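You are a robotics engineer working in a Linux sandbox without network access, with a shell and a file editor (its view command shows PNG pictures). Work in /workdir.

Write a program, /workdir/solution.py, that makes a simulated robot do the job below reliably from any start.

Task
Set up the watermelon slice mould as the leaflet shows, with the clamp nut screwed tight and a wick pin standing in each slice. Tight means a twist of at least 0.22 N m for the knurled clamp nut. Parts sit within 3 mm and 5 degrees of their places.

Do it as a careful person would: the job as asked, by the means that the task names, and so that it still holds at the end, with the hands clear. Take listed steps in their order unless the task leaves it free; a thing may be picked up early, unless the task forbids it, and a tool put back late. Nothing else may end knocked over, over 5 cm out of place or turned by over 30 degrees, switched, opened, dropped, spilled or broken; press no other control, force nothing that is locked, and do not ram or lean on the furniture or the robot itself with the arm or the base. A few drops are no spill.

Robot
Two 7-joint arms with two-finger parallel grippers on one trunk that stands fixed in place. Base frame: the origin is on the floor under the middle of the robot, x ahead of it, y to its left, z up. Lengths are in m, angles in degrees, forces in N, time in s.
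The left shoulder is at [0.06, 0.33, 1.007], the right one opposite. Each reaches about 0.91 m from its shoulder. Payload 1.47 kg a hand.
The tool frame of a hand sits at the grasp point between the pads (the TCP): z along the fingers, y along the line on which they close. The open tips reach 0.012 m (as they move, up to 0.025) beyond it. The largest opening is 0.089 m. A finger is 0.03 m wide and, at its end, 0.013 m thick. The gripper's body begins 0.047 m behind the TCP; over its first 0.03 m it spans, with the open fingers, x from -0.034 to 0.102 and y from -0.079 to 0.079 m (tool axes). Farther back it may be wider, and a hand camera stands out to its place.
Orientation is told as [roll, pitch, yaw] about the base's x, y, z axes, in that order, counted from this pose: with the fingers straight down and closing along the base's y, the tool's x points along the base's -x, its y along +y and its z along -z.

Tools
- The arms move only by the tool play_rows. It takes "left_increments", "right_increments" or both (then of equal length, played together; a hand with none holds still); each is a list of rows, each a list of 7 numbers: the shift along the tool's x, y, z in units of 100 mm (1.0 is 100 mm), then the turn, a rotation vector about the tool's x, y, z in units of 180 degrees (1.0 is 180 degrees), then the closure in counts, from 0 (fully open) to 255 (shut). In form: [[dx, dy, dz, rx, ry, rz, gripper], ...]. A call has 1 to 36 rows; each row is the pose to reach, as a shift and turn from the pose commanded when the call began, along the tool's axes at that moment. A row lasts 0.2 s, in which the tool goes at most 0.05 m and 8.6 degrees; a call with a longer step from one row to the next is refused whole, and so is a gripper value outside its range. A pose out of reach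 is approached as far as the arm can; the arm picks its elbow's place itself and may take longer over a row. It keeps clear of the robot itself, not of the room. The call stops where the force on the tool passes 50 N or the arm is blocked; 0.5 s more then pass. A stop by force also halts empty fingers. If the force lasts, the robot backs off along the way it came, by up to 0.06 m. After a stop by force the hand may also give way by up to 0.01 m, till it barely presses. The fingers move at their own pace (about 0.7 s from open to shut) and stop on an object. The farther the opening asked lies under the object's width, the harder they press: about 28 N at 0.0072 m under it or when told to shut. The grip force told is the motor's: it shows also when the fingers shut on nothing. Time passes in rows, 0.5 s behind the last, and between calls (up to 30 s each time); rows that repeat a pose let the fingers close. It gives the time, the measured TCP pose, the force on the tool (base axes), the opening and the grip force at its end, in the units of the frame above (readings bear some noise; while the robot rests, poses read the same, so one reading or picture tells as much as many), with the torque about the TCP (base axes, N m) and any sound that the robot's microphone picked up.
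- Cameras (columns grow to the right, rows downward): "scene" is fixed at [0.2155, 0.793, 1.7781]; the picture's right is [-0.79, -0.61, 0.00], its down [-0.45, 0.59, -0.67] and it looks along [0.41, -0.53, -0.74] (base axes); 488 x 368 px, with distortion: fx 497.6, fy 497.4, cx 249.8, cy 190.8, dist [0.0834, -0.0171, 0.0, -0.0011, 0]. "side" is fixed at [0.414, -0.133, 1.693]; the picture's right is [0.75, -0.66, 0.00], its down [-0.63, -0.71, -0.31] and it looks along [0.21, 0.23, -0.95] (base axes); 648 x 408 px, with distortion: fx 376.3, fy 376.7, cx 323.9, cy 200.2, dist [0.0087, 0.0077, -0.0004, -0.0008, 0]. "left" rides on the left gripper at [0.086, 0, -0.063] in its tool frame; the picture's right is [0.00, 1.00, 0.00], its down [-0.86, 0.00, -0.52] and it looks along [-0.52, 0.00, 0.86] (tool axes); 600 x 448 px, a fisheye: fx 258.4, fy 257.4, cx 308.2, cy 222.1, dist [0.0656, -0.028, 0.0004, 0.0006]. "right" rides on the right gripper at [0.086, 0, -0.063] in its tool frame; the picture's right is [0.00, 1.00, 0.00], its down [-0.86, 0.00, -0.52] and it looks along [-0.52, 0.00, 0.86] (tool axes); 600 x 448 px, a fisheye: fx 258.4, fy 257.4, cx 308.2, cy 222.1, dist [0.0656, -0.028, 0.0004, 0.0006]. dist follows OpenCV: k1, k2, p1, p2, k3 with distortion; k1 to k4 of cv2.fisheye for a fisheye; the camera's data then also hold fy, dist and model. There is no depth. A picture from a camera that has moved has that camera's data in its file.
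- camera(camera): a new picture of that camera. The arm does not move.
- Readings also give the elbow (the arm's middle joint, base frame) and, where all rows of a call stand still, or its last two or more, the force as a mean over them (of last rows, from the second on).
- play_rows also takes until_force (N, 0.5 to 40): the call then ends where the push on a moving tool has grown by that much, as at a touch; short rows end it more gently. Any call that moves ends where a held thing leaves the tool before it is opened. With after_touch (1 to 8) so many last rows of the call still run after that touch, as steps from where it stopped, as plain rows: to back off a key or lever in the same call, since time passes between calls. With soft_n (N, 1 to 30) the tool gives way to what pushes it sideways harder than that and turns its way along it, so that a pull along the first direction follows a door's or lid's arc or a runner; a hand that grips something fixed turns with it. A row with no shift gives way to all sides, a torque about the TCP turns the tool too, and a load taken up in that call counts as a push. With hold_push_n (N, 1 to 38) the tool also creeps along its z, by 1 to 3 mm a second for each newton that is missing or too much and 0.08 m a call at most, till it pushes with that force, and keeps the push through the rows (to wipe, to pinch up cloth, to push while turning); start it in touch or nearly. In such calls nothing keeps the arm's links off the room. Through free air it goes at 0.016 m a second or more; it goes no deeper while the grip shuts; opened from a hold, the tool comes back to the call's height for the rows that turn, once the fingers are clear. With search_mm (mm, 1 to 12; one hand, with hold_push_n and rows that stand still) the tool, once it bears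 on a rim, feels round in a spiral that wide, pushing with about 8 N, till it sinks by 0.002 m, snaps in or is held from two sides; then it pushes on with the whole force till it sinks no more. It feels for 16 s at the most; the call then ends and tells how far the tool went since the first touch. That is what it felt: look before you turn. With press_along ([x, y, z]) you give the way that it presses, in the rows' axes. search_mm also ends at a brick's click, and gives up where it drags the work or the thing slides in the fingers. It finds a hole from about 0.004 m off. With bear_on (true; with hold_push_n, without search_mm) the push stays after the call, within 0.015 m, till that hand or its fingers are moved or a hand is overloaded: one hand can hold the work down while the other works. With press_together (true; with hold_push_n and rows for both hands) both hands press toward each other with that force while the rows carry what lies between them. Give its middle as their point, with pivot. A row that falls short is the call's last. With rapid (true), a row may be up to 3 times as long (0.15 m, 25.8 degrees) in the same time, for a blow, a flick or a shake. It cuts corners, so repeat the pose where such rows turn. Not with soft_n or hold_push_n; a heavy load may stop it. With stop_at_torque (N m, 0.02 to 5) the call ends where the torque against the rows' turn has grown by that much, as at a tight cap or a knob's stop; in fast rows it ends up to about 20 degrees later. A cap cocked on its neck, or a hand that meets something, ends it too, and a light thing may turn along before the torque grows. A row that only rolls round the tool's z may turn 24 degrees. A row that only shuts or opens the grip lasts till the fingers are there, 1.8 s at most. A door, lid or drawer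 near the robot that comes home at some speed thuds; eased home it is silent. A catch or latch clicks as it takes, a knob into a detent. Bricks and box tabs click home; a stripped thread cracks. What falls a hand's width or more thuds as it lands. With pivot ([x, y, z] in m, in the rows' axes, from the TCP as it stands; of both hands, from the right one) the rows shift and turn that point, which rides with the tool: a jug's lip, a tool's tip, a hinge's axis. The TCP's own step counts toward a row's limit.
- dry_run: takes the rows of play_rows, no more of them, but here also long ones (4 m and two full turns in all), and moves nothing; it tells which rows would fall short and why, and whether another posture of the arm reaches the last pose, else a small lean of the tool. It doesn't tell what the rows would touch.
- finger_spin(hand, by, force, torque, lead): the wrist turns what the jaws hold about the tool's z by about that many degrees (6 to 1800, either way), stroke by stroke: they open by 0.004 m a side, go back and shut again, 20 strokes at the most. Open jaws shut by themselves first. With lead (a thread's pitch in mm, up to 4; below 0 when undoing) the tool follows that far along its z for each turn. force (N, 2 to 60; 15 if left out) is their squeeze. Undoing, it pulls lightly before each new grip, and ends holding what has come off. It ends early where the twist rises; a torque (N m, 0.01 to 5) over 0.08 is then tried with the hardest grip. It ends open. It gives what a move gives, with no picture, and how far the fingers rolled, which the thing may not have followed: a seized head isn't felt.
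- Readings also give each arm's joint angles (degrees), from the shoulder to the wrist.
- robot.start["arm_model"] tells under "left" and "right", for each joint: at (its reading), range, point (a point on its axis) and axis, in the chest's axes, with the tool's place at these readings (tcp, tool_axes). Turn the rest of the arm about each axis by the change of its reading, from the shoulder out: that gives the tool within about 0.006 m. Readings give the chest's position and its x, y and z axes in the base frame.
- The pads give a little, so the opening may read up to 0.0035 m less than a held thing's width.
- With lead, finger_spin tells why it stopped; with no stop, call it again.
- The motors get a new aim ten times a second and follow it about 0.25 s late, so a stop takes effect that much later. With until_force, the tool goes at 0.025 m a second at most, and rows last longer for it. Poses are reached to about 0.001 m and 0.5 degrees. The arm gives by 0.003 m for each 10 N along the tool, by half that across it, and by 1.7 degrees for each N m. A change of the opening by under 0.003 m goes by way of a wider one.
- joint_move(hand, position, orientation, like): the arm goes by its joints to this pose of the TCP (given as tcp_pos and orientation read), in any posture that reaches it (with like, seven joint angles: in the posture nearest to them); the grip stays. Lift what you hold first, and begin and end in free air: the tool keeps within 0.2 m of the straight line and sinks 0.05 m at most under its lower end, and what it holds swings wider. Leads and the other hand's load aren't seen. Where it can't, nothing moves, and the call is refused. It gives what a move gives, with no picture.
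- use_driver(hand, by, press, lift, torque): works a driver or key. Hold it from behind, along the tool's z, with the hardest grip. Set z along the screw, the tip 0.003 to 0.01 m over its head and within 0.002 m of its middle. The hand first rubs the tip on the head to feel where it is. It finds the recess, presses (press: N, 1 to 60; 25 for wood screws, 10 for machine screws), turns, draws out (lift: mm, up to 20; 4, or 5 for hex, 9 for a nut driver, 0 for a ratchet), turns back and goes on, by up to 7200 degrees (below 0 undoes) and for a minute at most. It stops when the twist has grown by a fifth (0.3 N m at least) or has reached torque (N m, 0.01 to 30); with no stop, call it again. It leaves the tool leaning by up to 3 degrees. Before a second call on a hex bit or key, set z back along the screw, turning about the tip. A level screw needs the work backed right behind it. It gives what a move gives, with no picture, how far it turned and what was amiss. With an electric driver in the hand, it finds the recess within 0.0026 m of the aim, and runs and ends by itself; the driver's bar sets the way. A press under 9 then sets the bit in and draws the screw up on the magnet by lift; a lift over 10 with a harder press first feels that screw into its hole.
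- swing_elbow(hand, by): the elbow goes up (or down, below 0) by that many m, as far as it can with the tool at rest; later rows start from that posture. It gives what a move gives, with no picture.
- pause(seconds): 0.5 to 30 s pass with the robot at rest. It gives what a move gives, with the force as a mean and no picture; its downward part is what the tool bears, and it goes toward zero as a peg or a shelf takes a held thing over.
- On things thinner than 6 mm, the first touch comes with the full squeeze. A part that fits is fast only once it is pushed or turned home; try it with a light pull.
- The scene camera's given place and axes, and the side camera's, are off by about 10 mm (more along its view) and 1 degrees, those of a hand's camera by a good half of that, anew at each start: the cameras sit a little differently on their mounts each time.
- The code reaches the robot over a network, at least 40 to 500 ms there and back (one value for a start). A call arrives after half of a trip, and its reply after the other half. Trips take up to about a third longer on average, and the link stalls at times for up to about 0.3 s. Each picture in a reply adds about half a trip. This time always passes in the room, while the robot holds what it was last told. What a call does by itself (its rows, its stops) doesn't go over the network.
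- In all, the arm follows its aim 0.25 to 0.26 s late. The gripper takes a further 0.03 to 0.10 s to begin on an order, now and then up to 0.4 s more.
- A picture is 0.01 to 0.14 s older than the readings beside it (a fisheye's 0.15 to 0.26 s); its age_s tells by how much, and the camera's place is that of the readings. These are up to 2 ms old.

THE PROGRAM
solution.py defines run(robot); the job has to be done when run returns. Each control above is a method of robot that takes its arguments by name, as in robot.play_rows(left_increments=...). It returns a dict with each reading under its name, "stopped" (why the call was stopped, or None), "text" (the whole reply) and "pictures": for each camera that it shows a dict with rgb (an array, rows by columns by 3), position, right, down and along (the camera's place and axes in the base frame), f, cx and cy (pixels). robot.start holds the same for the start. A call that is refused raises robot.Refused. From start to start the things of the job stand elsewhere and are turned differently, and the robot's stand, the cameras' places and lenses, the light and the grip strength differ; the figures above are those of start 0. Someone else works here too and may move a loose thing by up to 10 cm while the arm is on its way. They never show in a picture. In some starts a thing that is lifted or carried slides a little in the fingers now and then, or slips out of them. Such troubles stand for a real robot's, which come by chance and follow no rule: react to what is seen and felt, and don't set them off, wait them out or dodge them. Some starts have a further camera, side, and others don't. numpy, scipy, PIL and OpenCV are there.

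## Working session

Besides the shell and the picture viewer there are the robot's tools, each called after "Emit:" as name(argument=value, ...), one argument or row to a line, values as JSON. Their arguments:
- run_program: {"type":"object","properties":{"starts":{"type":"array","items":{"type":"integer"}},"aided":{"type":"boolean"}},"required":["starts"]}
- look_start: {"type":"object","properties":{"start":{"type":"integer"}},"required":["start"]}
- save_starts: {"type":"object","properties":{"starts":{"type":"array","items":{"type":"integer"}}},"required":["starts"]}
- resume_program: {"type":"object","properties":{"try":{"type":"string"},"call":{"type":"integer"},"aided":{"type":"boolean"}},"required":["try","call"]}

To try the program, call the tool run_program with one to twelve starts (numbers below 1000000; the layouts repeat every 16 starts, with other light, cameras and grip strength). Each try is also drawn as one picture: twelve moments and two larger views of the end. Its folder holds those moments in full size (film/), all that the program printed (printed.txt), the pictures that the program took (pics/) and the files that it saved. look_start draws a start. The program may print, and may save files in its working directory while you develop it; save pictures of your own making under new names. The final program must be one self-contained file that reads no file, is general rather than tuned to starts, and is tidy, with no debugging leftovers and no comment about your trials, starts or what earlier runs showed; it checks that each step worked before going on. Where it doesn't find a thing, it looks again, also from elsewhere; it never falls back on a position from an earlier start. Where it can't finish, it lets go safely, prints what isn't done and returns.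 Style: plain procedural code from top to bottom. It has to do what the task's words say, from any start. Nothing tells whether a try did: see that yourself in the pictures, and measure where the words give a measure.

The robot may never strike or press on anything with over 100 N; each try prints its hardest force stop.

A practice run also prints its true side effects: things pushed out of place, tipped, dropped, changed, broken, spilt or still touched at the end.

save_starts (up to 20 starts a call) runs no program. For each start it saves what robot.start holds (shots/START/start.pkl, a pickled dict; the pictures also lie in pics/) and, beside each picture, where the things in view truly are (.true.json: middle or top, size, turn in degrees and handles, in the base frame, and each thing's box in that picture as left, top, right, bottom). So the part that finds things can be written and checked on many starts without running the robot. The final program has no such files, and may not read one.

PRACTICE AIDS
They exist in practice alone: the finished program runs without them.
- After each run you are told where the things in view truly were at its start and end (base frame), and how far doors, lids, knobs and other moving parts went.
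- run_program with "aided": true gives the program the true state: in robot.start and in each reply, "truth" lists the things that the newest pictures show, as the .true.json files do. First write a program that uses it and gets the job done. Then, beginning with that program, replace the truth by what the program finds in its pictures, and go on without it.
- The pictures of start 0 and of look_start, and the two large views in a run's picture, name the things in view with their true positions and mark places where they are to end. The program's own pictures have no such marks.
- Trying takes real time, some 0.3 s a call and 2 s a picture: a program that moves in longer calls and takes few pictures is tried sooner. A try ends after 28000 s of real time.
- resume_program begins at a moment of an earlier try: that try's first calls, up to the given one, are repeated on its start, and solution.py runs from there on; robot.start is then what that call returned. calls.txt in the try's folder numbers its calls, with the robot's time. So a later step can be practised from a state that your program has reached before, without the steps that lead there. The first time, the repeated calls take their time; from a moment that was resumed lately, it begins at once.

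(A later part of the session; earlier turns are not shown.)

```bash
cd /workdir; cut -c1-260 runs/015_start208/printed.txt | head -150
```

```text
survey 0.80627966 [0.682 0.08  0.79 ]
cal t 18.2 [0.6364 0.1076 0.8764] [-12.1  12.8 125.6] err [-0.6  0.3  0.3] F [-0.6, -0.4, -0.6] M [-0.03, 0.0, 0.0] w 0.0886 0.2 []
    0.86 [0.685  0.0815 0.775 ] 0.0 120 [0 1 2 3 4 5]
cal t 22.4 [0.5923 0.1465 0.9465] [  0.   12.2 213.3] err [0.2 0.  0.4] F [0.2, -0.2, 0.5] M [0.03, 0.02, -0.01] w 0.0886 0.1 []
    0.87 [0.6835 0.08   0.775 ] -1.0 120 [0 1 2 3 4 5]
cal t 25.3 [0.5919 0.0204 0.8575] [ -0.1  50.1 213.2] err [-0.4 -0.5  0.9] F [1.1, -1.0, -0.1] M [0.04, -0.01, 0.01] w 0.0886 0.0 []
    0.87 [0.691 0.083 0.775] -1.0 120 [0 1 2 3 4 5]
cal t 28.2 [ 0.6898 -0.0062  0.8859] [  0.1   8.  213.4] err [-0.5  0.2  0.1] F [0.1, -0.1, 0.1] M [0.03, 0.0, 0.01] w 0.0886 0.1 []
    0.87 [0.685 0.077 0.775] -1.5 120 [0 1 2 3 4 5]
cal t 32.6 [0.6899 0.0282 0.8762] [ 12.   12.6 300.9] err [0.5 0.3 0.1] F [-0.6, 0.3, -0.2] M [-0.02, 0.01, -0.01] w 0.0886 0.0 []
    0.86 [0.6895 0.0815 0.775 ] -1.0 120 [0 1 2 3 4 5]
cal t 41.7 [0.6963 0.1248 0.8787] [ 0.  12.2 73.3] err [ 0.4 -0.9 -0.2] F [1.5, 0.2, 0.6] M [0.0, 0.0, -0.04] w 0.0887 0.0 []
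    0.86 [0.6835 0.0845 0.785 ] 0.0 120 [0 1 2 3 4 5]
cal t 45.7 [0.685  0.1917 0.9465] [  0.3  12.  158.3] err [-0.4 -0.   0.4] F [-0.5, -1.0, -0.3] M [-0.02, -0.02, 0.01] w 0.0887 0.0 []
    0.84 [0.6805 0.0785 0.785 ] 1.0 120 [0 1 2 3 4 5]
cal t 49.1 [0.5823 0.12   0.8571] [ -0.3  49.9 157.9] err [-0.  -0.1  0.5] F [-0.7, -0.5, -0.4] M [0.0, -0.04, 0.01] w 0.0887 0.1 []
    0.87 [0.6805 0.0785 0.785 ] 1.5 120 [0 1 2 3 4]
cal t 52.8 [0.6152 0.0244 0.885 ] [ -0.2   7.9 158. ] err [-0.5  0.4 -0.8] F [-0.6, 0.2, 0.3] M [0.0, -0.02, -0.01] w 0.0887 0.1 []
    0.84 [0.679  0.0785 0.785 ] -0.5 120 [0 1 2 3 4 5]
cal t 57.2 [0.6432 0.044  0.8769] [ 12.5  12.9 246. ] err [-0.1 -0.3  0.8] F [0.3, -0.9, -0.1] M [-0.03, 0.01, 0.0] w 0.0887 0.0 []
    0.84 [0.6865 0.074  0.785 ] -0.5 120 [0 1 2 3 4 5]
calibration [  4.8288  -4.6635  -0.667   -1.6931   3.1232   8.932    2.4567  -3.7749 -13.5684   7.9309  10.3601  -0.328  684.9221  80.0424 785.9293  -1.4322   0.3284]
core {'cost': np.float64(1.4061317550285224), 'hand': 'left', 'tilt': 10, 'grip': array([0.   , 0.   , 0.015]), 'pick': np.float64(203.0), 'place': np.float64(179.9179414197607), 'clear': (np.float64(0.0105), np.float64(0.015))}
at t 64.6 [0.6061 0.355  0.7762] [ -0.1  10.  203.2] err [-0.5  0.  -0.6] F [0.5, 0.1, -0.7] M [0.0, 0.0, -0.05] w 0.054 0.1 []
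shut t 66.2 [0.6062 0.3549 0.7762] [ -0.1  10.  203.2] err [-0.4 -0.1 -0.6] F [-0.4, -0.2, 0.1] M [-0.02, 0.05, 0.0] w 0.0335 27.3 []
    truth core [0.609, 0.356, 0.755] yaw 53.0 tilt 0 in tool [-0.7  0.1 21.4]
lift t 67.6 [0.6059 0.3549 0.8521] [ -0.1  10.  203.2] err [-0.7 -0.1  0.4] F [-0.1, -0.7, -0.2] M [0.02, 0.01, 0.05] w 0.0335 27.6 []
    truth core [0.609, 0.356, 0.831] yaw 53.0 tilt 0 in tool [-0.4  0.2 21.3]
hover t 70.5 [0.682  0.0792 0.8419] [  0.    9.8 180.1] err [ 0.1 -0.8 -0.2] F [-0.1, 0.0, -0.5] M [0.03, -0.02, -0.01] w 0.0335 27.3 []
    truth core [0.685, 0.079, 0.821] yaw 30.0 tilt 0 in tool [-0.6  0.2 21.1]
    pan [685.0258  79.9795  -4.0968] 86 [0 1 4 5] [[0.685, 0.08, 0.768]]
down t 76.7 [0.6821 0.0796 0.7912] [  0.    9.9 180.1] err [ 0.1 -0.4  0. ] F [0.6, -0.2, -0.1] M [0.02, -0.04, -0.01] w 0.0335 27.9 ["stopped in row 20 (left hand): the force on the tool changed by as much as was asked; the commanded pose now lies on the row'
    truth core [0.685, 0.08, 0.77] yaw 30.0 tilt 0 in tool [-0.8 -0.4 21.4]
    truth core [0.685, 0.08, 0.77] yaw 30.0 tilt 0 in tool [-10.    0.2  75.7]
    pan [685.0303  80.1015  -3.9086] 95 [0 1 4 5] [[0.685, 0.08, 0.768]]
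divider {'cost': np.float64(5.909588147281237), 'hand': 'left', 'tilt': 3, 'grip': array([0.   , 0.   , 0.015]), 'pick': np.int64(180), 'place': np.float64(449.7760541549789), 'clear': (np.float64(0.0072), np.float64(0.0089))}
at t 84.0 [0.7045 0.205  0.7895] [ -0.1   3.  180. ] err [ 0.3 -0.  -0.4] F [-0.8, -0.1, 0.9] M [-0.03, 0.06, 0.03] w 0.0179 0.1 []
shut t 85.0 [0.7045 0.205  0.7896] [ -0.1   3.  180. ] err [ 0.3 -0.  -0.3] F [0.0, 1.1, 0.3] M [0.0, 0.01, -0.03] w 0.0023 24.0 []
    truth divider [0.705, 0.205, 0.763] yaw 0.0 tilt 0 in tool [-0.9  0.  26.6]
lift t 86.4 [0.7039 0.2045 0.8649] [ -0.1   3.  180. ] err [-0.3 -0.5 -0. ] F [0.1, -1.3, -0.3] M [0.01, 0.02, 0.01] w 0.0023 24.7 []
    truth divider [0.704, 0.205, 0.838] yaw 0.0 tilt 0 in tool [-1.3 -0.5 26.9]
hover t 89.8 [0.6848 0.0382 0.8444] [ 0.2  3.1 89.9] err [-0.1  0.1 -0.2] F [-0.6, -0.1, -0.2] M [0.03, 0.0, -0.01] w 0.0023 24.5 []
    truth divider [0.685, 0.038, 0.818] yaw -90.0 tilt 0 in tool [-1.2 -0.3 26.4]
    pan [685.0903  79.9536  -1.7809] 77 [3 4 5] [[0.685, 0.08, 0.768]]
down t 94.8 [0.6849 0.0384 0.8048] [ 0.1  3.1 89.9] err [-0.1  0.4  0. ] F [-0.6, -0.2, 0.6] M [0.04, -0.01, 0.01] w 0.0023 24.4 ["stopped in row 16 (left hand): the force on the tool changed by as much as was asked; the commanded pose now lies on the row's li
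    truth divider [0.685, 0.038, 0.778] yaw -90.0 tilt 0 in tool [-1.1 -0.1 26.8]
    truth divider [0.685, 0.038, 0.778] yaw -90.0 tilt 0 in tool [-4.3  0.1 81.5]
    pan [685.127   79.9837  -1.9198] 77 [3 4 5] [[0.685, 0.08, 0.768]]
divider {'cost': np.float64(5.564355464787357), 'hand': 'left', 'tilt': 10, 'grip': array([0.   , 0.   , 0.015]), 'pick': np.int64(180), 'place': np.float64(509.8900007527754), 'clear': (np.float64(0.0055), np.float64(0.0079))}
at t 104.2 [0.7026 0.2416 0.7899] [  0.    9.9 180. ] err [0.2 0.6 0.2] F [0.1, 0.4, 0.2] M [-0.03, 0.0, -0.01] w 0.0179 0.0 []
shut t 105.4 [0.7025 0.2417 0.7899] [  0.    9.9 180. ] err [0.1 0.7 0.2] F [0.3, 0.0, 0.7] M [-0.02, -0.02, -0.06] w 0.0024 24.3 []
    truth divider [0.705, 0.242, 0.763] yaw 0.0 tilt 0 in tool [-2.2 -0.3 26.9]
lift t 106.8 [0.7023 0.2417 0.8643] [  0.    9.9 180. ] err [-0.1  0.7 -0.4] F [-0.4, 0.3, -0.3] M [0.01, -0.04, -0.03] w 0.0024 24.7 []
    truth divider [0.705, 0.241, 0.837] yaw 0.0 tilt 0 in tool [-2.   0.7 27.4]
hover t 109.0 [0.7209 0.0593 0.8449] [  0.1  10.  150.1] err [ 1.2 -0.7  0. ] F [-0.5, -0.3, -0.6] M [-0.01, -0.01, -0.02] w 0.0024 24.5 []
    truth divider [0.723, 0.058, 0.818] yaw -30.0 tilt 0 in tool [-2.2  0.  26.9]
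    pan [685.4399  80.072   -1.571 ] 69 [0 4 5] [[0.685, 0.08, 0.768]]
down t 111.9 [0.7203 0.0601 0.8339] [  0.1  10.  150.1] err [0.3 0.  0. ] F [-0.1, -0.5, 0.1] M [0.01, 0.04, 0.04] w 0.0024 24.9 ["stopped in row 5 (left hand): the force on the tool changed by as much as was asked; the commanded pose now lies on the row's lin
    truth divider [0.723, 0.059, 0.807] yaw -30.0 tilt 0 in tool [-1.8 -0.4 27. ]
!! blocked 0.02900444095367327
down t 117.4 [0.719  0.061  0.8059] [  0.1  10.  150.1] err [ 0.8 -0.1  0. ] F [0.7, -1.1, -1.2] M [0.02, -0.05, -0.01] w 0.0024 24.9 ["stopped in row 16 (left hand): the force on the tool changed by as much as was asked; the commanded pose now lies on the row
    truth divider [0.721, 0.06, 0.779] yaw -30.0 tilt 0 in tool [-2.5 -0.2 26.9]
    truth divider [0.721, 0.059, 0.778] yaw -30.0 tilt 0 in tool [-11.3   0.5  82.9]
    pan [685.3237  79.8156  -1.9714] 75 [0 4 5] [[0.685, 0.08, 0.768]]
divider {'cost': np.float64(6.636888871668791), 'hand': 'left', 'tilt': 3, 'grip': array([0.   , 0.   , 0.015]), 'pick': np.int64(180), 'place': np.float64(209.88704707274036), 'clear': (np.float64(0.0072), np.float64(0.0089))}
at t 125.5 [0.7047 0.2769 0.7912] [ -0.1   2.9 180.2] err [ 0.5 -0.1  1.3] F [-0.1, -0.6, 0.6] M [-0.04, 0.01, 0.02] w 0.0179 0.0 []
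shut t 126.6 [0.7047 0.2768 0.7914] [ -0.1   2.9 180.1] err [ 0.5 -0.2  1.5] F [0.0, 0.2, -0.5] M [0.02, 0.01, 0.02] w 0.0024 25.1 []
    truth divider [0.705, 0.277, 0.763] yaw 0.0 tilt 0 in tool [-1.1 -0.1 28.4]
lift t 128.0 [0.7046 0.2769 0.866 ] [ -0.1   2.9 180.2] err [ 0.4 -0.1  1.1] F [-0.5, 0.4, -0.8] M [0.01, -0.01, 0.0] w 0.0024 24.6 []
    truth divider [0.705, 0.277, 0.838] yaw 0.0 tilt 0 in tool [-1. -0. 28.]
hover t 130.4 [0.7217 0.0998 0.8464] [ -0.1   2.8 209.5] err [-0.1 -1.   0. ] F [0.0, 0.7, 0.7] M [0.0, 0.01, 0.05] w 0.0024 24.6 []
    truth divider [0.722, 0.1, 0.818] yaw 30.0 tilt 0 in tool [-1.   0.  28.4]
    pan [685.2655  80.3918  -3.2723] 78 [0 1 5] [[0.685, 0.08, 0.768]]
down t 135.2 [0.7217 0.1013 0.8063] [ -0.1   2.8 210. ] err [-0.1 -0.   1.9] F [-0.3, 0.4, 0.6] M [0.02, 0.0, 0.0] w 0.0024 24.9 []
    truth divider [0.722, 0.101, 0.778] yaw 30.0 tilt 0 in tool [-1.3  0.5 28.3]
    truth divider [0.722, 0.101, 0.778] yaw 30.0 tilt 0 in tool [-4.2  0.4 82.5]
    pan [685.3994  80.269   -3.5701] 77 [0 1 5] [[0.685, 0.08, 0.768]]
divider {'cost': np.float64(5.39107459746632), 'hand': 'left', 'tilt': 3, 'grip': array([0.   , 0.   , 0.015]), 'pick': np.int64(180), 'place': np.float64(89.79545073275203), 'clear': (np.float64(0.0072), np.float64(0.0091))}
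at t 143.3 [0.704  0.3129 0.7911] [  0.    2.9 180.1] err [-0.2 -0.1  1.2] F [-0.1, 1.5, 0.6] M [0.01, 0.01, 0.01] w 0.0181 0.0 []
shut t 144.4 [0.704  0.3128 0.7912] [  0.    2.9 180.1] err [-0.2 -0.2  1.3] F [0.0, 0.6, -0.3] M [-0.01, -0.01, -0.01] w 0.0024 24.8 []
    truth divider [0.705, 0.313, 0.763] yaw 0.0 tilt 0 in tool [-0.4 -0.2 28.2]
lift t 145.8 [0.7034 0.3127 0.8671] [  0.    2.9 180. ] err [-0.8 -0.3  2.2] F [-0.8, -0.6, -0.3] M [0.01, 0.03, 0.0] w 0.0024 24.2 []
    truth divider [0.704, 0.313, 0.838] yaw 0.0 tilt 0 in tool [-0.9 -0.3 29.1]
hover t 149.3 [0.6859 0.1237 0.8474] [ 0.2  3.  89.9] err [ 0.3 -0.2  1.2] F [-0.8, 0.2, -0.4] M [-0.03, -0.01, -0.01] w 0.0024 24.8 []
    truth divider [0.686, 0.123, 0.819] yaw -90.0 tilt 0 in tool [-0.8 -0.2 28.4]
    pan [684.8172  79.8928  -1.7969] 107 [0 2 3 4 5] [[0.685, 0.08, 0.768]]
down t 154.5 [0.6855 0.1232 0.8066] [ 0.2  2.9 89.9] err [ 0.6 -0.3  0. ] F [-0.8, -0.6, 0.4] M [0.04, -0.01, 0.0] w 0.0024 24.6 ["stopped in row 16 (left hand): the force on the tool changed by as much as was asked; the commanded pose now lies on the row's li
    truth divider [0.685, 0.122, 0.778] yaw -90.0 tilt 0 in tool [-0.2  0.4 28.6]
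    truth divider [0.685, 0.122, 0.778] yaw -90.0 tilt 0 in tool [-2.8 -0.1 83.7]
    pan [685.1095  79.8479  -2.2965] 108 [0 2 3 4 5] [[0.685, 0.08, 0.768]]
divider {'cost': np.float64(4.821827305023715), 'hand': 'left', 'tilt': 3, 'grip': array([0.   , 0.   , 0.015]), 'pick': np.int64(180), 'place': np.float64(209.8684204083856), 'clear': (np.float64(0.0072), np.float64(0.0091))}
at t 163.6 [0.7042 0.3483 0.7899] [  0.1   2.8 180.1] err [-0.  -0.7 -0. ] F [0.3, -1.3, 0.3] M [0.0, 0.0, 0.02] w 0.0181 0.1 []
shut t 164.8 [0.7042 0.3484 0.79  ] [  0.    2.8 180.1] err [-0.  -0.6  0.1] F [0.8, 0.0, -0.3] M [0.03, 0.01, 0.0] w 0.0025 24.3 []
    truth divider [0.705, 0.348, 0.763] yaw 0.0 tilt 0 in tool [-0.5  0.4 27. ]
lift t 166.1 [0.7048 0.3482 0.8659] [  0.1   2.8 180.1] err [ 0.6 -0.8  1. ] F [0.9, -0.2, -0.1] M [0.0, 0.0, -0.01] w 0.0025 24.7 []
    truth divider [0.705, 0.348, 0.839] yaw 0.0 tilt 0 in tool [-1.1  0.2 26.9]
hover t 169.0 [0.6472 0.058  0.8444] [  0.    3.1 209.9] err [-0.2 -0.2 -0.6] F [-0.7, -0.1, 0.1] M [0.01, -0.03, -0.01] w 0.0025 24.8 []
    truth divider [0.648, 0.058, 0.817] yaw 30.0 tilt 1 in tool [-0.8  0.4 27.4]
    pan [685.1244  80.0471  -4.0034] 107 [0 1 2 4 5] [[0.685, 0.08, 0.768]]
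down t 174.0 [0.6477 0.0583 0.8051] [  0.1   3.1 209.8] err [ 0.3 -0.2  0. ] F [0.0, -0.4, 0.5] M [0.03, 0.02, 0.0] w 0.0025 24.9 ["stopped in row 16 (left hand): the force on the tool changed by as much as was asked; the commanded pose now lies on the row's l
    truth divider [0.648, 0.059, 0.778] yaw 30.0 tilt 1 in tool [-0.9 -0.5 27.1]
    truth divider [0.648, 0.059, 0.778] yaw 30.0 tilt 0 in tool [-3.4 -1.1 81.7]
    pan [685.0829  80.132   -4.4602] 107 [0 1 2 4 5] [[0.685, 0.08, 0.768]]
divider {'cost': np.float64(3.4068786435389082), 'hand': 'left', 'tilt': 3, 'grip': array([0.   , 0.   , 0.015]), 'pick': np.int64(180), 'place': np.float64(149.74445141784307), 'clear': (np.float64(0.0072), np.float64(0.0091))}
at t 182.7 [0.7045 0.3846 0.7901] [  0.1   2.9 179.9] err [ 0.3 -0.4  0.2] F [0.1, 1.5, 0.4] M [0.01, -0.03, -0.01] w 0.0177 0.1 []
shut t 183.9 [0.7045 0.3847 0.7901] [  0.1   2.9 179.9] err [ 0.3 -0.3  0.2] F [-0.1, 0.5, -0.1] M [0.03, -0.02, -0.01] w 0.0025 25.0 []
    truth divider [0.705, 0.384, 0.763] yaw 0.0 tilt 0 in tool [-0.9  0.7 27.1]
lift t 185.2 [0.7037 0.3847 0.8659] [  0.1   2.9 179.9] err [-0.5 -0.3  1. ] F [-0.3, -1.1, -1.3] M [0.03, -0.01, 0.0] w 0.0025 24.9 []
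    truth divider [0.704, 0.385, 0.839] yaw 0.0 tilt 0 in tool [-1.1 -0.3 26.9]
hover t 188.1 [0.6478 0.1007 0.8446] [  0.    2.9 149.7] err [-0.1 -1.1 -0.5] F [0.0, -0.5, -0.1] M [0.02, -0.01, -0.01] w 0.0025 24.8 []
    truth divider [0.648, 0.101, 0.817] yaw -30.0 tilt 0 in tool [-1.4 -0.4 27.6]
    pan [685.0324  80.0876  -2.9518] 107 [0 1 3 4 5] [[0.685, 0.08, 0.768]]
down t 193.5 [0.6481 0.1015 0.805 ] [  0.    2.9 149.5] err [ 0.3 -0.2  0. ] F [0.5, -0.1, 0.9] M [0.03, -0.01, -0.01] w 0.0025 24.7 ["stopped in row 16 (left hand): the force on the tool changed by as much as was asked; the commanded pose now lies on the row'
    truth divider [0.648, 0.101, 0.778] yaw -30.0 tilt 0 in tool [-1.2  0.5 27. ]
    truth divider [0.648, 0.101, 0.778] yaw -30.0 tilt 0 in tool [-3.9  0.1 82.4]
    pan [685.2014  80.1005  -4.055 ] 107 [0 1 3 4 5] [[0.685, 0.08, 0.768]]
nut {'cost': np.float64(5.659167941303768), 'hand': 'right', 'tilt': 31, 'grip': array([0.   , 0.   , 0.017]), 'pick': np.int64(195), 'place': np.float64(239.76766306800502), 'clear': (np.float64(0.0154), np.float64(0.0077))}
at t 206.2 [ 0.8337 -0.1058  0.7841] [ -0.2  30.9 194.7] err [ 0.2 -0.5  0.5] F [-0.3, -0.6, 0.5] M [0.03, -0.01, 0.01] w 0.0499 0.0 []
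shut t 207.2 [ 0.8337 -0.1057  0.7844] [ -0.2  31.  194.7] err [ 0.2 -0.4  0.8] F [-0.4, -0.1, -0.6] M [-0.05, 0.02, 0.0] w 0.0322 28.2 []
    truth nut [0.842, -0.103, 0.758] yaw 138.0 tilt 0 in tool [-6.1 -0.4 27.1]
lift t 208.5 [ 0.8343 -0.1054  0.8598] [ -0.2  31.  194.7] err [ 0.8 -0.1  1.3] F [0.5, -0.3, -0.2] M [-0.02, -0.02, 0.0] w 0.0322 28.0 []
    truth nut [0.843, -0.103, 0.833] yaw 138.0 tilt 0 in tool [-6.1 -0.  27.6]
hover t 211.0 [0.6815 0.072  0.8529] [  0.   31.1 239.5] err [ 0.7 -0.6  1.6] F [-0.2, 0.3, -0.2] M [-0.01, 0.03, -0.01] w 0.0322 28.2 []
    truth nut [0.686, 0.08, 0.827] yaw -177.0 tilt 0 in tool [-5.5 -0.2 26.9]
    pan [685.068   79.7852  -0.1423] 65 [0 1 2] [[0.685, 0.08, 0.768]]
down t 213.8 [0.6814 0.0724 0.8408] [ -0.1  31.1 239.5] err [0.7 0.1 0. ] F [-0.6, -0.1, 0.0] M [0.0, 0.02, -0.01] w 0.0322 28.0 ["stopped in row 5 (right hand): the force on the tool changed by as much as was asked; the commanded pose now lies on the row's li
    truth nut [0.686, 0.08, 0.815] yaw -177.0 tilt 0 in tool [-5.7  0.2 26.7]
    truth nut [0.685, 0.08, 0.812] yaw -179.0 tilt 0 in tool [-36.7  -1.4  77.5]
    pan [685.2985  80.1799   1.3857] 67 [0 1 2] [[0.685, 0.08, 0.768]]
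over nut t 225.4 [0.6847 0.0784 0.8426] [  0.   -0.2 263.2] err [-0.6 -1.8  0.7] F [-0.7, 0.6, 0.0] M [0.02, 0.0, 0.0] w 0.044 0.0 []
turned 210 t 228.3 [0.6861 0.0812 0.8426] [-0.1 -0.1 53.2] err [0.8 1.  1.4] F [1.1, 3.5, 0.3] M [0.2, -0.07, 0.03] w 0.0317 28.0 []
    [9.2, 50.2, 20.9, 66.1, -17.4, 66.6, -96.8] [0.685, 0.08, 0.812] -29.0 -90.0
turned 420 t 234.3 [0.6867 0.0819 0.8417] [-0.1 -0.3 53.5] err [1.4 1.7 1.2] F [2.2, 2.9, 1.2] M [0.13, 0.05, -0.01] w 0.0321 27.7 []
    [9.8, 49.9, 19.6, 66.3, -16.6, 66.2, -96.9] [0.685, 0.08, 0.811] 121.0 -90.0
turned 630 t 240.9 [0.6865 0.0817 0.8416] [ 0.  -0.3 53.1] err [1.2 1.5 1.9] F [2.0, 2.9, 0.2] M [0.04, -0.06, 0.02] w 0.032 27.7 []
    [9.2, 50.4, 21.0, 65.9, -17.7, 66.6, -96.8] [0.685, 0.08, 0.81] -89.0 -90.0
turned 840 t 246.9 [0.6867 0.0818 0.8411] [ 0.   0.  53.2] err [1.4 1.6 2.1] F [-0.7, 4.1, -0.4] M [0.2, 0.02, -0.01] w 0.0316 28.2 []
    [8.7, 50.7, 21.8, 65.6, -18.3, 66.9, -96.5] [0.685, 0.08, 0.809] 61.0 -90.0
turned 1050 t 253.0 [0.6864 0.0814 0.8403] [ 0.1 -0.3 52.8] err [1.1 1.2 2. ] F [-0.4, 2.6, -0.7] M [0.07, 0.03, 0.05] w 0.032 27.5 []
    [9.5, 50.5, 20.5, 65.8, -17.4, 66.6, -97.2] [0.685, 0.08, 0.809] -150.0 -90.0
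turned 1260 t 259.1 [0.6861 0.0812 0.8395] [ 0.  -0.4 53. ] err [0.8 1.  1.9] F [1.1, 2.4, 1.0] M [0.06, 0.03, 0.02] w 0.0319 27.5 []
    [8.9, 50.6, 21.5, 66.0, -18.4, 66.5, -96.5] [0.685, 0.08, 0.808] 0.0 -90.0
turned 1470 t 265.3 [0.6862 0.081  0.8385] [-0.1  0.  52.8] err [0.9 0.8 1.7] F [1.0, 4.4, -0.6] M [0.21, -0.02, 0.04] w 0.0318 27.9 []
    [9.5, 50.4, 20.3, 66.2, -17.0, 66.1, -97.4] [0.685, 0.08, 0.807] 150.0 -90.0
turned 1680 t 271.2 [0.6858 0.0807 0.8381] [ 0.  -0.2 53. ] err [0.5 0.5 2. ] F [1.8, 4.1, 0.5] M [0.25, 0.16, 0.02] w 0.0316 27.3 []
    [9.0, 50.6, 21.3, 66.2, -18.1, 66.3, -96.6] [0.685, 0.08, 0.807] -60.0 -90.0
turned 1890 t 277.4 [0.6864 0.0814 0.8376] [ 0.2 -0.2 53.2] err [1.1 1.2 2.2] F [2.3, 1.9, 0.3] M [0.24, 0.17, 0.02] w 0.0321 27.5 []
    [9.9, 50.6, 19.8, 65.8, -16.9, 66.4, -97.1] [0.685, 0.08, 0.806] 90.0 -90.0
turned 2100 t 283.3 [0.6862 0.0811 0.8369] [ 0.1 -0.1 53.2] err [0.9 0.9 2.3] F [2.1, 2.2, -0.1] M [0.23, 0.16, 0.02] w 0.0316 27.7 []
    [9.1, 50.8, 21.1, 65.9, -17.9, 66.4, -96.6] [0.685, 0.08, 0.805] -120.0 -90.0
```

```bash
cd /workdir; cut -c1-220 runs/015_start208/printed.txt | sed -n 151,260p; ls runs/015_start208 runs/015_start208/film
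```

```text
    roll stop stopped in row 5 (left hand): the torque grew by the amount asked; the commanded pose is now the measured one 47.632235157785146
turned 2147 t 288.1 [0.6847 0.0793 0.8353] [  0.1   0.  215.6] err [-0.6 -0.9  0.8] F [-2.2, 2.1, 1.2] M [0.08, 0.11, -0.28] w 0.0316 27.4 ['stopped in row 5 (left hand): the torque grew by the amount asked; the commande
    [26.2, 48.8, -7.1, 67.1, 6.0, 64.3, 54.5] [0.685, 0.08, 0.805] -175.0 -89.0
gripped t 292.0 [0.685  0.0798 0.8354] [  0.2  -0.1 264. ] err [-0.3 -0.4  0.9] F [-0.1, 1.3, 0.2] M [-0.1, -0.28, -0.03] w 0.0313 28.3 []
pressed t 293.3 [0.685  0.0798 0.8353] [  0.3  -0.1 264. ] err [-0.3 -0.4  4.8] F [-2.5, 1.4, 5.9] M [-0.1, -0.2, 0.04] w 0.0313 28.2 []
twist t 295.2 [0.685  0.0797 0.8353] [  0.3  -0.2 263.5] err [-0.3 -0.5  4.8] F [-2.1, 0.3, 6.4] M [0.09, 0.31, 0.25] w 0.0313 27.9 []
    -175.0 -89.0
twist t 297.0 [0.685  0.0796 0.8353] [  0.3  -0.2 262.5] err [-0.3 -0.6  4.8] F [-3.6, 1.8, 6.2] M [-0.05, 0.0, 0.31] w 0.0313 27.8 []
    -176.0 -89.0
twist t 298.8 [0.6851 0.0794 0.8352] [  0.3  -0.3 261.5] err [-0.2 -0.8  4.7] F [-1.5, 0.9, 5.4] M [0.07, 0.3, 0.3] w 0.0313 27.8 []
    -176.0 -89.0
twist t 300.6 [0.6851 0.0793 0.8351] [  0.3  -0.3 260.6] err [-0.2 -0.9  4.6] F [-1.1, 0.3, 4.4] M [0.12, 0.33, 0.34] w 0.032 27.9 []
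    -176.0 -89.0
twist t 302.5 [0.6851 0.079  0.8351] [  0.1   0.  259.7] err [-0.2 -1.2  4.6] F [-2.4, 1.1, 6.4] M [0.07, 0.25, 0.32] w 0.032 28.0 []
    -176.0 -89.0
twist t 304.3 [0.685  0.0792 0.835 ] [  0.3  -0.1 258.5] err [-0.3 -1.   4.5] F [0.0, 0.6, 4.4] M [-0.04, -0.11, 0.38] w 0.032 28.3 []
    -176.0 -89.0
    pan [685.1938  79.6218  10.9089] 94 [0 2 4 5] [[0.685, 0.08, 0.768]]
pin {'cost': np.float64(16.091279490927036), 'hand': 'left', 'tilt': 17, 'grip': array([-0.004,  0.   ,  0.019]), 'pick': np.int64(150), 'place': np.float64(210.62503458096523), 'clear': (np.float64(0.015), np.float64(0.
at t 318.1 [ 0.6942 -0.0793  0.8135] [  0.   16.9 150. ] err [ 0.7 -0.2  0.2] F [0.0, -0.1, -0.5] M [0.03, 0.03, -0.02] w 0.0284 0.1 []
shut t 319.3 [ 0.6941 -0.0793  0.8133] [  0.   16.9 150. ] err [ 0.6 -0.2  0. ] F [-0.7, 0.9, -0.3] M [0.0, 0.0, 0.04] w 0.0118 27.4 []
    truth pin [0.694, -0.079, 0.769] yaw 0.0 tilt 2 in tool [-13.1  -0.2  42.3]
lift t 320.6 [ 0.6935 -0.0794  0.8854] [  0.   16.9 149.9] err [-0.  -0.3  0.1] F [0.4, 0.1, 0.0] M [0.0, 0.01, 0.0] w 0.0118 28.0 []
    truth pin [0.694, -0.08, 0.841] yaw 0.0 tilt 3 in tool [-12.2   0.3  42.7]
hover t 323.7 [0.7074 0.1212 0.8362] [ -0.3  17.  210.4] err [-0.2  0.3 -0.1] F [0.8, 0.6, 0.1] M [-0.01, 0.01, -0.04] w 0.0118 28.1 []
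    truth pin [0.708, 0.121, 0.792] yaw 60.0 tilt 3 in tool [-12.5   0.7  42.4]
    pan [685.1011  79.9897   7.9452] 53 [0 1 5] [[0.685, 0.08, 0.768]]
down t 326.8 [0.7074 0.1205 0.8182] [ -0.3  17.1 210.4] err [-0.3 -0.7  0.9] F [-0.2, 0.2, 1.3] M [0.02, 0.06, 0.02] w 0.0118 27.6 []
    truth pin [0.708, 0.121, 0.774] yaw 61.0 tilt 2 in tool [-12.3   0.1  42.5]
    truth pin [0.706, 0.12, 0.774] yaw 61.0 tilt 6 in tool [-31.   -0.7  94. ]
    pan [684.7727  79.8646  15.6344] 66 [0 1 5] [[0.685, 0.08, 0.768]]
pin {'cost': np.float64(13.21894766243215), 'hand': 'left', 'tilt': 10, 'grip': array([0.004, 0.   , 0.019]), 'pick': np.int64(150), 'place': np.float64(150.89578473584672), 'clear': (np.float64(0.0189), np.float64(0.002
at t 340.2 [ 0.6288 -0.0761  0.8121] [  0.2   9.9 149.9] err [0.1 0.3 0.2] F [-0.3, -0.2, -0.5] M [-0.01, 0.02, 0.01] w 0.0277 0.0 []
shut t 341.4 [ 0.6288 -0.0761  0.8124] [  0.2   9.9 149.9] err [0.1 0.3 0.5] F [-0.1, -0.1, 0.6] M [-0.02, 0.04, 0.0] w 0.0121 28.1 []
    truth pin [0.635, -0.08, 0.769] yaw 0.0 tilt 1 in tool [-0.3  0.1 44. ]
lift t 342.7 [ 0.6289 -0.076   0.885 ] [  0.2   9.9 149.9] err [0.2 0.4 1.1] F [0.6, 0.0, 0.0] M [0.03, 0.0, 0.0] w 0.0121 28.2 []
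    truth pin [0.635, -0.08, 0.842] yaw 0.0 tilt 1 in tool [-0.2  0.2 43.6]
hover t 345.4 [0.6528 0.1255 0.8352] [  0.1  10.  150.7] err [-0.8  0.8 -0.2] F [-0.3, 0.4, -0.2] M [-0.01, -0.03, 0.03] w 0.0121 28.3 []
    truth pin [0.659, 0.122, 0.792] yaw 1.0 tilt 1 in tool [-0.5 -0.1 43.8]
    pan [684.9757  79.4506  10.6614] 99 [0 1 3 4 5] [[0.685, 0.08, 0.768]]
down t 348.3 [0.6547 0.1238 0.8173] [  0.   10.  150.7] err [ 0.7 -0.6  0.9] F [-1.7, 1.0, 2.2] M [0.06, 0.06, -0.02] w 0.0121 28.0 []
    truth pin [0.661, 0.12, 0.774] yaw 1.0 tilt 0 in tool [-0.3  0.2 43.9]
    truth pin [0.658, 0.123, 0.774] yaw 1.0 tilt 8 in tool [-13.2  -0.9  96.8]
    pan [685.4269  79.3994   9.6173] 109 [0 1 3 4 5] [[0.685, 0.08, 0.768]]
pin {'cost': np.float64(17.895272728524954), 'hand': 'right', 'tilt': 24, 'grip': array([-0.008,  0.   ,  0.019]), 'pick': np.int64(195), 'place': np.float64(210.55103149526497), 'clear': (np.float64(0.0191), np.float64(
at t 362.0 [ 0.6951 -0.1336  0.8143] [ -0.1  23.7 194.8] err [ 0.5  1.5 -0.2] F [0.0, -0.2, -0.6] M [0.02, -0.01, 0.01] w 0.0284 0.0 []
shut t 362.9 [ 0.6951 -0.1339  0.8142] [ -0.1  23.6 194.8] err [ 0.5  1.2 -0.3] F [-0.4, -1.1, -0.2] M [-0.04, 0.03, -0.01] w 0.0114 27.9 []
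    truth pin [0.695, -0.134, 0.769] yaw 0.0 tilt 2 in tool [-18.2   0.1  41.4]
lift t 364.3 [ 0.6956 -0.1341  0.887 ] [ -0.2  23.6 194.8] err [1.  1.  0.5] F [-0.1, -0.5, -0.1] M [0.04, 0.0, -0.02] w 0.0114 27.8 []
    truth pin [0.696, -0.134, 0.841] yaw 0.0 tilt 1 in tool [-18.    0.2  42.3]
hover t 367.0 [0.7333 0.0821 0.8378] [ -0.6  23.8 210.2] err [0.2 1.9 0.6] F [-0.3, 0.4, 0.5] M [-0.01, -0.02, 0.0] w 0.0114 28.4 []
    truth pin [0.734, 0.082, 0.792] yaw 15.0 tilt 1 in tool [-18.    0.9  42.1]
    pan [684.6757  79.8213  12.9991] 43 [0 1] [[0.685, 0.08, 0.768]]
down t 369.9 [0.733  0.0812 0.8193] [ -0.2  23.8 210.3] err [0.7 0.4 1.1] F [1.4, -0.8, 0.5] M [-0.16, -0.04, 0.03] w 0.0114 27.7 []
    truth pin [0.733, 0.081, 0.774] yaw 15.0 tilt 2 in tool [-18.4   0.3  41.4]
    truth pin [0.733, 0.082, 0.774] yaw 15.0 tilt 3 in tool [-40.8   0.5  91.1]
    pan [685.5242  79.8892  13.9487] 51 [0 1] [[0.685, 0.08, 0.768]]
pin {'cost': np.float64(12.978202740226989), 'hand': 'right', 'tilt': 10, 'grip': array([0.004, 0.   , 0.019]), 'pick': np.int64(195), 'place': np.float64(210.79919963805938), 'clear': (np.float64(0.0191), np.float64(0.0
at t 382.0 [ 0.6288 -0.1349  0.8124] [ -0.3   9.9 195. ] err [0.8 2.  0.5] F [0.9, 0.3, 0.3] M [0.02, -0.04, 0.01] w 0.0275 0.0 []
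shut t 383.3 [ 0.6289 -0.1352  0.8124] [ -0.3   9.9 194.9] err [0.9 1.7 0.5] F [-0.1, -0.8, 0.9] M [-0.01, 0.02, 0.0] w 0.0118 27.9 []
    truth pin [0.635, -0.134, 0.769] yaw 0.0 tilt 2 in tool [-1.4  0.6 43.8]
lift t 384.7 [ 0.6277 -0.1356  0.8846] [ -0.4   9.9 194.9] err [-0.3  1.3  0.7] F [-0.2, 0.7, 1.0] M [0.0, 0.01, -0.01] w 0.0118 28.1 []
    truth pin [0.635, -0.134, 0.841] yaw 0.0 tilt 1 in tool [-0.1  0.6 44.2]
hover t 387.4 [0.6315 0.0789 0.8373] [ -0.5  10.1 210.4] err [-0.5  2.2  1.9] F [-0.4, 0.7, -1.1] M [0.01, 0.01, -0.02] w 0.0118 27.9 []
    truth pin [0.638, 0.082, 0.794] yaw 15.0 tilt 1 in tool [-0.5  1.  43.9]
    pan [685.1071  79.7228  14.4882] 99 [0 1 2 4 5] [[0.685, 0.08, 0.768]]
down t 390.0 [0.6322 0.078  0.8262] [ -0.5  10.  210.4] err [0.7 1.5 0. ] F [-0.9, -0.1, 0.0] M [-0.01, -0.01, -0.01] w 0.0118 27.6 ["stopped in row 5 (right hand): the force on the tool changed by as much as was asked; 
    truth pin [0.638, 0.081, 0.783] yaw 15.0 tilt 2 in tool [-1.1  0.7 43.7]
!! blocked 0.007818572319366446
down t 393.8 [0.631  0.0767 0.8171] [ -0.2  10.2 210.4] err [1.2 1.2 0. ] F [1.2, -0.4, -0.3] M [-0.04, -0.1, 0.02] w 0.0118 27.8 ["stopped in row 6 (right hand): the force on the tool changed by as much as was asked; th
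    truth pin [0.637, 0.08, 0.774] yaw 15.0 tilt 2 in tool [-0.9  0.3 43.6]
    truth pin [0.638, 0.08, 0.774] yaw 15.0 tilt 4 in tool [-9.6  2.2 97.4]
    pan [685.0136  80.016   15.0896] 107 [0 1 2 4 5] [[0.685, 0.08, 0.768]]
pin {'cost': np.float64(18.97535783310308), 'hand': 'right', 'tilt': 31, 'grip': array([-0.008,  0.   ,  0.019]), 'pick': np.int64(195), 'place': np.float64(225.86456942479333), 'clear': (np.float64(0.0259), np.float64(0
at t 403.8 [ 0.6923 -0.1891  0.8126] [ -0.2  30.9 194.8] err [ 0.1  1.7 -1.7] F [0.6, -0.1, -1.6] M [-0.02, 0.0, -0.02] w 0.0277 0.1 []
shut t 404.9 [ 0.6926 -0.1896  0.813 ] [ -0.1  30.9 194.8] err [ 0.4  1.2 -1.3] F [0.3, -0.6, -0.1] M [-0.09, -0.03, 0.03] w 0.0115 28.2 []
    truth pin [0.694, -0.19, 0.769] yaw 0.0 tilt 2 in tool [-21.5   0.8  38.4]
lift t 406.3 [ 0.6923 -0.1891  0.8839] [ -0.2  30.9 194.8] err [ 0.1  1.7 -2.4] F [-0.6, 0.8, -0.2] M [-0.01, -0.01, 0.0] w 0.0115 27.8 []
    truth pin [0.694, -0.189, 0.84] yaw 0.0 tilt 2 in tool [-21.1   0.5  38.5]
hover t 409.0 [0.7091 0.0393 0.8365] [ -0.4  31.  225.4] err [1.4 1.9 0.5] F [1.1, 0.5, -0.8] M [-0.02, 0.02, 0.0] w 0.0115 28.7 []
    truth pin [0.71, 0.041, 0.792] yaw 30.0 tilt 3 in tool [-21.3  -0.3  39.1]
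    pan [684.8128  79.7437  13.3582] 73 [0 1 2 5] [[0.685, 0.08, 0.768]]
down t 411.4 [0.7085 0.0382 0.8275] [ -0.4  30.9 225.4] err [1.1 1.1 0. ] F [-0.3, 0.2, 0.4] M [-0.02, 0.0, 0.01] w 0.0115 28.2 ["stopped in row 3 (right hand): the force on the tool changed by as much as was asked; the 
    truth pin [0.709, 0.039, 0.783] yaw 30.0 tilt 2 in tool [-22.1   0.1  38.7]
!! blocked 0.008505564501601781
down t 414.8 [0.7075 0.0367 0.8182] [ -0.1  31.2 225.5] err [1.5 1.  1.2] F [2.6, -0.5, 1.0] M [-0.11, -0.16, -0.04] w 0.0115 28.0 []
    truth pin [0.709, 0.038, 0.774] yaw 30.0 tilt 3 in tool [-21.2   0.2  38.8]
    truth pin [0.707, 0.038, 0.774] yaw 30.0 tilt 6 in tool [-49.5  -0.1  84.1]
    pan [684.7684  80.3378  13.2353] 69 [0 1 2 4 5] [[0.685, 0.08, 0.768]]
pin {'cost': np.float64(12.769305752163529), 'hand': 'right', 'tilt': 10, 'grip': array([0.004, 0.   , 0.019]), 'pick': np.int64(195), 'place': np.float64(210.7583270548555), 'clear': (np.float64(0.0318), np.float64(0.00
at t 425.9 [ 0.6279 -0.1901  0.811 ] [ -0.4   9.9 195.1] err [-0.1  1.8 -0.9] F [-0.3, 0.8, 0.4] M [0.0, -0.01, 0.0] w 0.0278 0.0 []
shut t 427.0 [ 0.628  -0.1906  0.8111] [ -0.3   9.9 194.6] err [-0.   1.3 -0.8] F [0.7, -1.2, 0.2] M [-0.06, -0.01, -0.01] w 0.0114 28.2 []
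    truth pin [0.635, -0.189, 0.769] yaw -1.0 tilt 2 in tool [-0.2  0.4 42.7]
lift t 428.4 [ 0.6282 -0.1898  0.8828] [ -0.4   9.9 194.6] err [ 0.2  2.1 -1.1] F [0.5, 0.6, 0.2] M [-0.01, -0.02, -0.02] w 0.0114 28.2 []
    truth pin [0.636, -0.188, 0.841] yaw -1.0 tilt 2 in tool [ 0.7  0.5 42.6]
hover t 431.1 [0.6547 0.0379 0.8334] [ -0.4  10.1 210.7] err [-0.2  2.5 -0.7] F [-0.1, 0.2, 0.6] M [-0.01, 0.02, 0.0] w 0.0114 27.7 []
    truth pin [0.662, 0.042, 0.791] yaw 15.0 tilt 2 in tool [ 0.8  0.5 43.2]
    pan [685.0548  79.849   14.6529] 100 [0 1 2 4 5] [[0.685, 0.08, 0.768]]
down t 433.7 [0.656  0.0365 0.8254] [ -0.4  10.1 210.7] err [0.7 1.6 0. ] F [0.5, -0.4, 0.2] M [0.01, -0.03, 0.0] w 0.0114 27.5 ["stopped in row 4 (right hand): the force on the tool changed by as much as was asked; the 
    truth pin [0.662, 0.04, 0.783] yaw 16.0 tilt 3 in tool [-0.6  0.4 43. ]
!! blocked 0.008319276990813362
down t 437.3 [0.6549 0.0351 0.8164] [ -0.1  10.1 210.7] err [1.3 1.3 0. ] F [0.5, -0.7, 0.0] M [-0.02, -0.05, -0.01] w 0.0114 27.4 ["stopped in row 6 (right hand): the force on the tool changed by as much as was asked; t
    truth pin [0.662, 0.039, 0.774] yaw 15.0 tilt 2 in tool [ 0.5  0.3 43.2]
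    truth pin [0.663, 0.039, 0.774] yaw 15.0 tilt 5 in tool [-8.9  1.3 97.2]
    pan [685.061   80.3041  13.464 ] 106 [0 1 2 4 5] [[0.685, 0.08, 0.768]]
DONE
runs/015_start208:
calls.txt
film
film.png
log.pkl
pics
printed.txt
solution.py

runs/015_start208/film:
00_0s.png
01_25s.png
02_57s.png
03_77s.png
04_101s.png
05_127s.png
06_155s.png
07_195s.png
08_231s.png
09_290s.png
10_359s.png
11_444s.png
```

```bash
cd /workdir; grep -n "truth pin" runs/01[0-4]*/printed.txt | cut -c1-200 | tail -60; cat runs/015_start208/calls.txt | tail -5; python3 - <<'E'
import pickle
L=pickle.load(open('runs/015_start208/log.pkl','rb'))
for t in L[-1][1]['truth']: print(t)
E
```

```text
runs/012_start0/printed.txt:20:    truth pin [0.694, -0.08, 0.769] yaw 2.0 tilt 2 in tool [-5.3  0.7 35.2]
runs/012_start0/printed.txt:22:    truth pin [0.705, 0.013, 0.854] yaw -62.0 tilt 3 in tool [-4.6  0.5 35.5]
runs/012_start0/printed.txt:24:    truth pin [0.707, 0.024, 0.812] yaw -62.0 tilt 3 in tool [-4.3  0.  36.1]
runs/012_start0/printed.txt:26:    truth pin [0.701, 0.041, 0.769] yaw 64.0 tilt 62 in tool [-30.9  -8.3  73.1]
runs/012_start0/printed.txt:27:    truth pin [0.701, 0.041, 0.769] yaw 64.0 tilt 62 in tool [-35.2  -8.9  90.6]
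runs/012_start0/printed.txt:31:    truth pin [0.695, -0.135, 0.769] yaw 0.0 tilt 1 in tool [-7.1 -0.  35.4]
runs/012_start0/printed.txt:33:    truth pin [0.728, 0.058, 0.854] yaw -18.0 tilt 1 in tool [-6.1  0.  35.7]
runs/012_start0/printed.txt:35:    truth pin [0.729, 0.067, 0.816] yaw -18.0 tilt 1 in tool [-6.4 -0.6 35.8]
runs/012_start0/printed.txt:37:    truth pin [0.726, 0.075, 0.78] yaw 32.0 tilt 54 in tool [-18.3  -8.6  69.7]
runs/012_start0/printed.txt:38:    truth pin [0.729, 0.077, 0.771] yaw 69.0 tilt 57 in tool [-21.7 -11.4  99.3]
runs/013_start0/printed.txt:10:    truth pin [0.695, -0.079, 0.769] yaw 0.0 tilt 4 in tool [-7.7  0.9 41.8]
runs/013_start0/printed.txt:11:    truth pin [0.696, -0.079, 0.841] yaw -2.0 tilt 6 in tool [-7.1  0.1 42.7]
runs/013_start0/printed.txt:13:    truth pin [0.709, 0.124, 0.788] yaw -2.0 tilt 6 in tool [-7.6  1.  43.1]
runs/013_start0/printed.txt:15:    truth pin [0.71, 0.123, 0.784] yaw -2.0 tilt 5 in tool [-7.1  0.5 42.7]
runs/014_start27/printed.txt:150:    truth pin [0.745, -0.079, 0.769] yaw 0.0 tilt 3 in tool [-22.4   1.3  39.6]
runs/014_start27/printed.txt:152:    truth pin [0.749, -0.074, 0.84] yaw 0.0 tilt 3 in tool [-22.3   0.5  40. ]
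runs/014_start27/printed.txt:154:    truth pin [0.758, 0.126, 0.791] yaw -15.0 tilt 2 in tool [-22.1   0.1  39.6]
runs/014_start27/printed.txt:158:    truth pin [0.763, 0.127, 0.784] yaw -15.0 tilt 2 in tool [-22.1   0.6  39.6]
runs/014_start27/printed.txt:161:    truth pin [0.762, 0.129, 0.784] yaw -15.0 tilt 2 in tool [-22.2  -0.1  39.5]
runs/014_start27/printed.txt:164:    truth pin [0.765, 0.125, 0.784] yaw -15.0 tilt 3 in tool [-21.9  -0.4  39.3]
runs/014_start27/printed.txt:167:    truth pin [0.763, 0.125, 0.784] yaw -15.0 tilt 3 in tool [-21.7   0.   39.4]
runs/014_start27/printed.txt:170:    truth pin [0.765, 0.128, 0.784] yaw -15.0 tilt 3 in tool [-21.7   0.1  39.4]
runs/014_start27/printed.txt:173:    truth pin [0.761, 0.13, 0.784] yaw -15.0 tilt 3 in tool [-21.9  -0.6  39.7]
runs/014_start27/printed.txt:176:    truth pin [0.767, 0.125, 0.774] yaw -15.0 tilt 3 in tool [-22.   -0.3  39.4]
runs/014_start27/printed.txt:177:    truth pin [0.766, 0.125, 0.774] yaw -15.0 tilt 6 in tool [-51.   -0.6  86.7]
runs/014_start27/printed.txt:182:    truth pin [0.686, -0.079, 0.769] yaw -2.0 tilt 4 in tool [-19.3   0.8  40.9]
runs/014_start27/printed.txt:184:    truth pin [0.689, -0.076, 0.841] yaw -3.0 tilt 3 in tool [-18.6   0.7  41.4]
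runs/014_start27/printed.txt:186:    truth pin [0.782, 0.081, 0.792] yaw -3.0 tilt 3 in tool [-18.9   0.1  41. ]
runs/014_start27/printed.txt:190:    truth pin [0.787, 0.085, 0.784] yaw -3.0 tilt 3 in tool [-18.9   0.2  41. ]
runs/014_start27/printed.txt:193:    truth pin [0.785, 0.086, 0.784] yaw -3.0 tilt 3 in tool [-19.4   0.3  41. ]
runs/014_start27/printed.txt:196:    truth pin [0.789, 0.084, 0.784] yaw -3.0 tilt 3 in tool [-19.3   0.3  40.9]
runs/014_start27/printed.txt:199:    truth pin [0.786, 0.083, 0.784] yaw -3.0 tilt 3 in tool [-19.2   0.7  40.9]
runs/014_start27/printed.txt:202:    truth pin [0.789, 0.087, 0.784] yaw -3.0 tilt 4 in tool [-18.8   0.4  41.3]
runs/014_start27/printed.txt:205:    truth pin [0.783, 0.087, 0.784] yaw -3.0 tilt 4 in tool [-19.8   0.3  40.8]
runs/014_start27/printed.txt:208:    truth pin [0.79, 0.083, 0.784] yaw -3.0 tilt 4 in tool [-19.1   0.8  41. ]
287 438.3 s play_rows
288 439.6 s play_rows
289 439.7 s camera
290 440.9 s play_rows
291 444.3 s play_rows
{'name': 'grooved mould core', 'centre': [0.686, 0.08, 0.77], 'size': [0.034, 0.034, 0.032], 'yaw': 31.0, 'tilt': 0, 'foot_top_z': [0.754, 0.786]}
{'name': 'mould divider', 'centre': [0.648, 0.101, 0.778], 'size': [0.06, 0.002, 0.048], 'yaw': -29.0, 'tilt': 0, 'foot_top_z': [0.754, 0.802]}
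{'name': 'mould divider', 'centre': [0.649, 0.058, 0.778], 'size': [0.06, 0.002, 0.048], 'yaw': 30.0, 'tilt': 2, 'foot_top_z': [0.754, 0.802]}
{'name': 'mould divider', 'centre': [0.685, 0.122, 0.778], 'size': [0.06, 0.002, 0.048], 'yaw': -89.0, 'tilt': 0, 'foot_top_z': [0.754, 0.802]}
{'name': 'mould divider', 'centre': [0.722, 0.102, 0.778], 'size': [0.06, 0.002, 0.048], 'yaw': 31.0, 'tilt': 2, 'foot_top_z': [0.754, 0.802]}
{'name': 'mould divider', 'centre': [0.722, 0.059, 0.778], 'size': [0.06, 0.002, 0.048], 'yaw': -30.0, 'tilt': 0, 'foot_top_z': [0.754, 0.802]}
{'name': 'mould divider', 'centre': [0.686, 0.037, 0.778], 'size': [0.06, 0.002, 0.048], 'yaw': -90.0, 'tilt': 0, 'foot_top_z': [0.754, 0.802]}
{'name': 'wick pin', 'centre': [0.658, 0.123, 0.774], 'size': [0.012, 0.012, 0.06], 'yaw': 1.0, 'tilt': 8, 'foot_top_z': [0.743, 0.805]}
{'name': 'wick pin', 'centre': [0.639, 0.081, 0.774], 'size': [0.012, 0.012, 0.06], 'yaw': 15.0, 'tilt': 6, 'foot_top_z': [0.743, 0.805]}
{'name': 'wick pin', 'centre': [0.663, 0.039, 0.774], 'size': [0.012, 0.012, 0.06], 'yaw': 15.0, 'tilt': 5, 'foot_top_z': [0.743, 0.805]}
{'name': 'wick pin', 'centre': [0.707, 0.12, 0.774], 'size': [0.012, 0.012, 0.06], 'yaw': 60.0, 'tilt': 6, 'foot_top_z': [0.743, 0.805]}
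{'name': 'wick pin', 'centre': [0.733, 0.082, 0.774], 'size': [0.012, 0.012, 0.06], 'yaw': 15.0, 'tilt': 5, 'foot_top_z': [0.743, 0.804]}
{'name': 'wick pin', 'centre': [0.707, 0.038, 0.774], 'size': [0.012, 0.012, 0.06], 'yaw': 30.0, 'tilt': 6, 'foot_top_z': [0.743, 0.804]}
{'name': 'knurled clamp nut', 'centre': [0.685, 0.08, 0.805], 'size': [0.038, 0.038, 0.038], 'yaw': -176.0, 'tilt': 0, 'foot_top_z': [0.786, 0.824]}
{'name': 'slice mould pan', 'centre': [0.685, 0.08, 0.768], 'size': [0.156, 0.154, 0.058], 'yaw': -89.0, 'tilt': 0, 'foot_top_z': [0.739, 0.797]}
{'name': 'mould board', 'centre': [0.735, 0.08, 0.743], 'size': [0.7, 0.31, 0.027], 'yaw': -90.0, 'tilt': 0, 'foot_top_z': [0.73, 0.757]}
```

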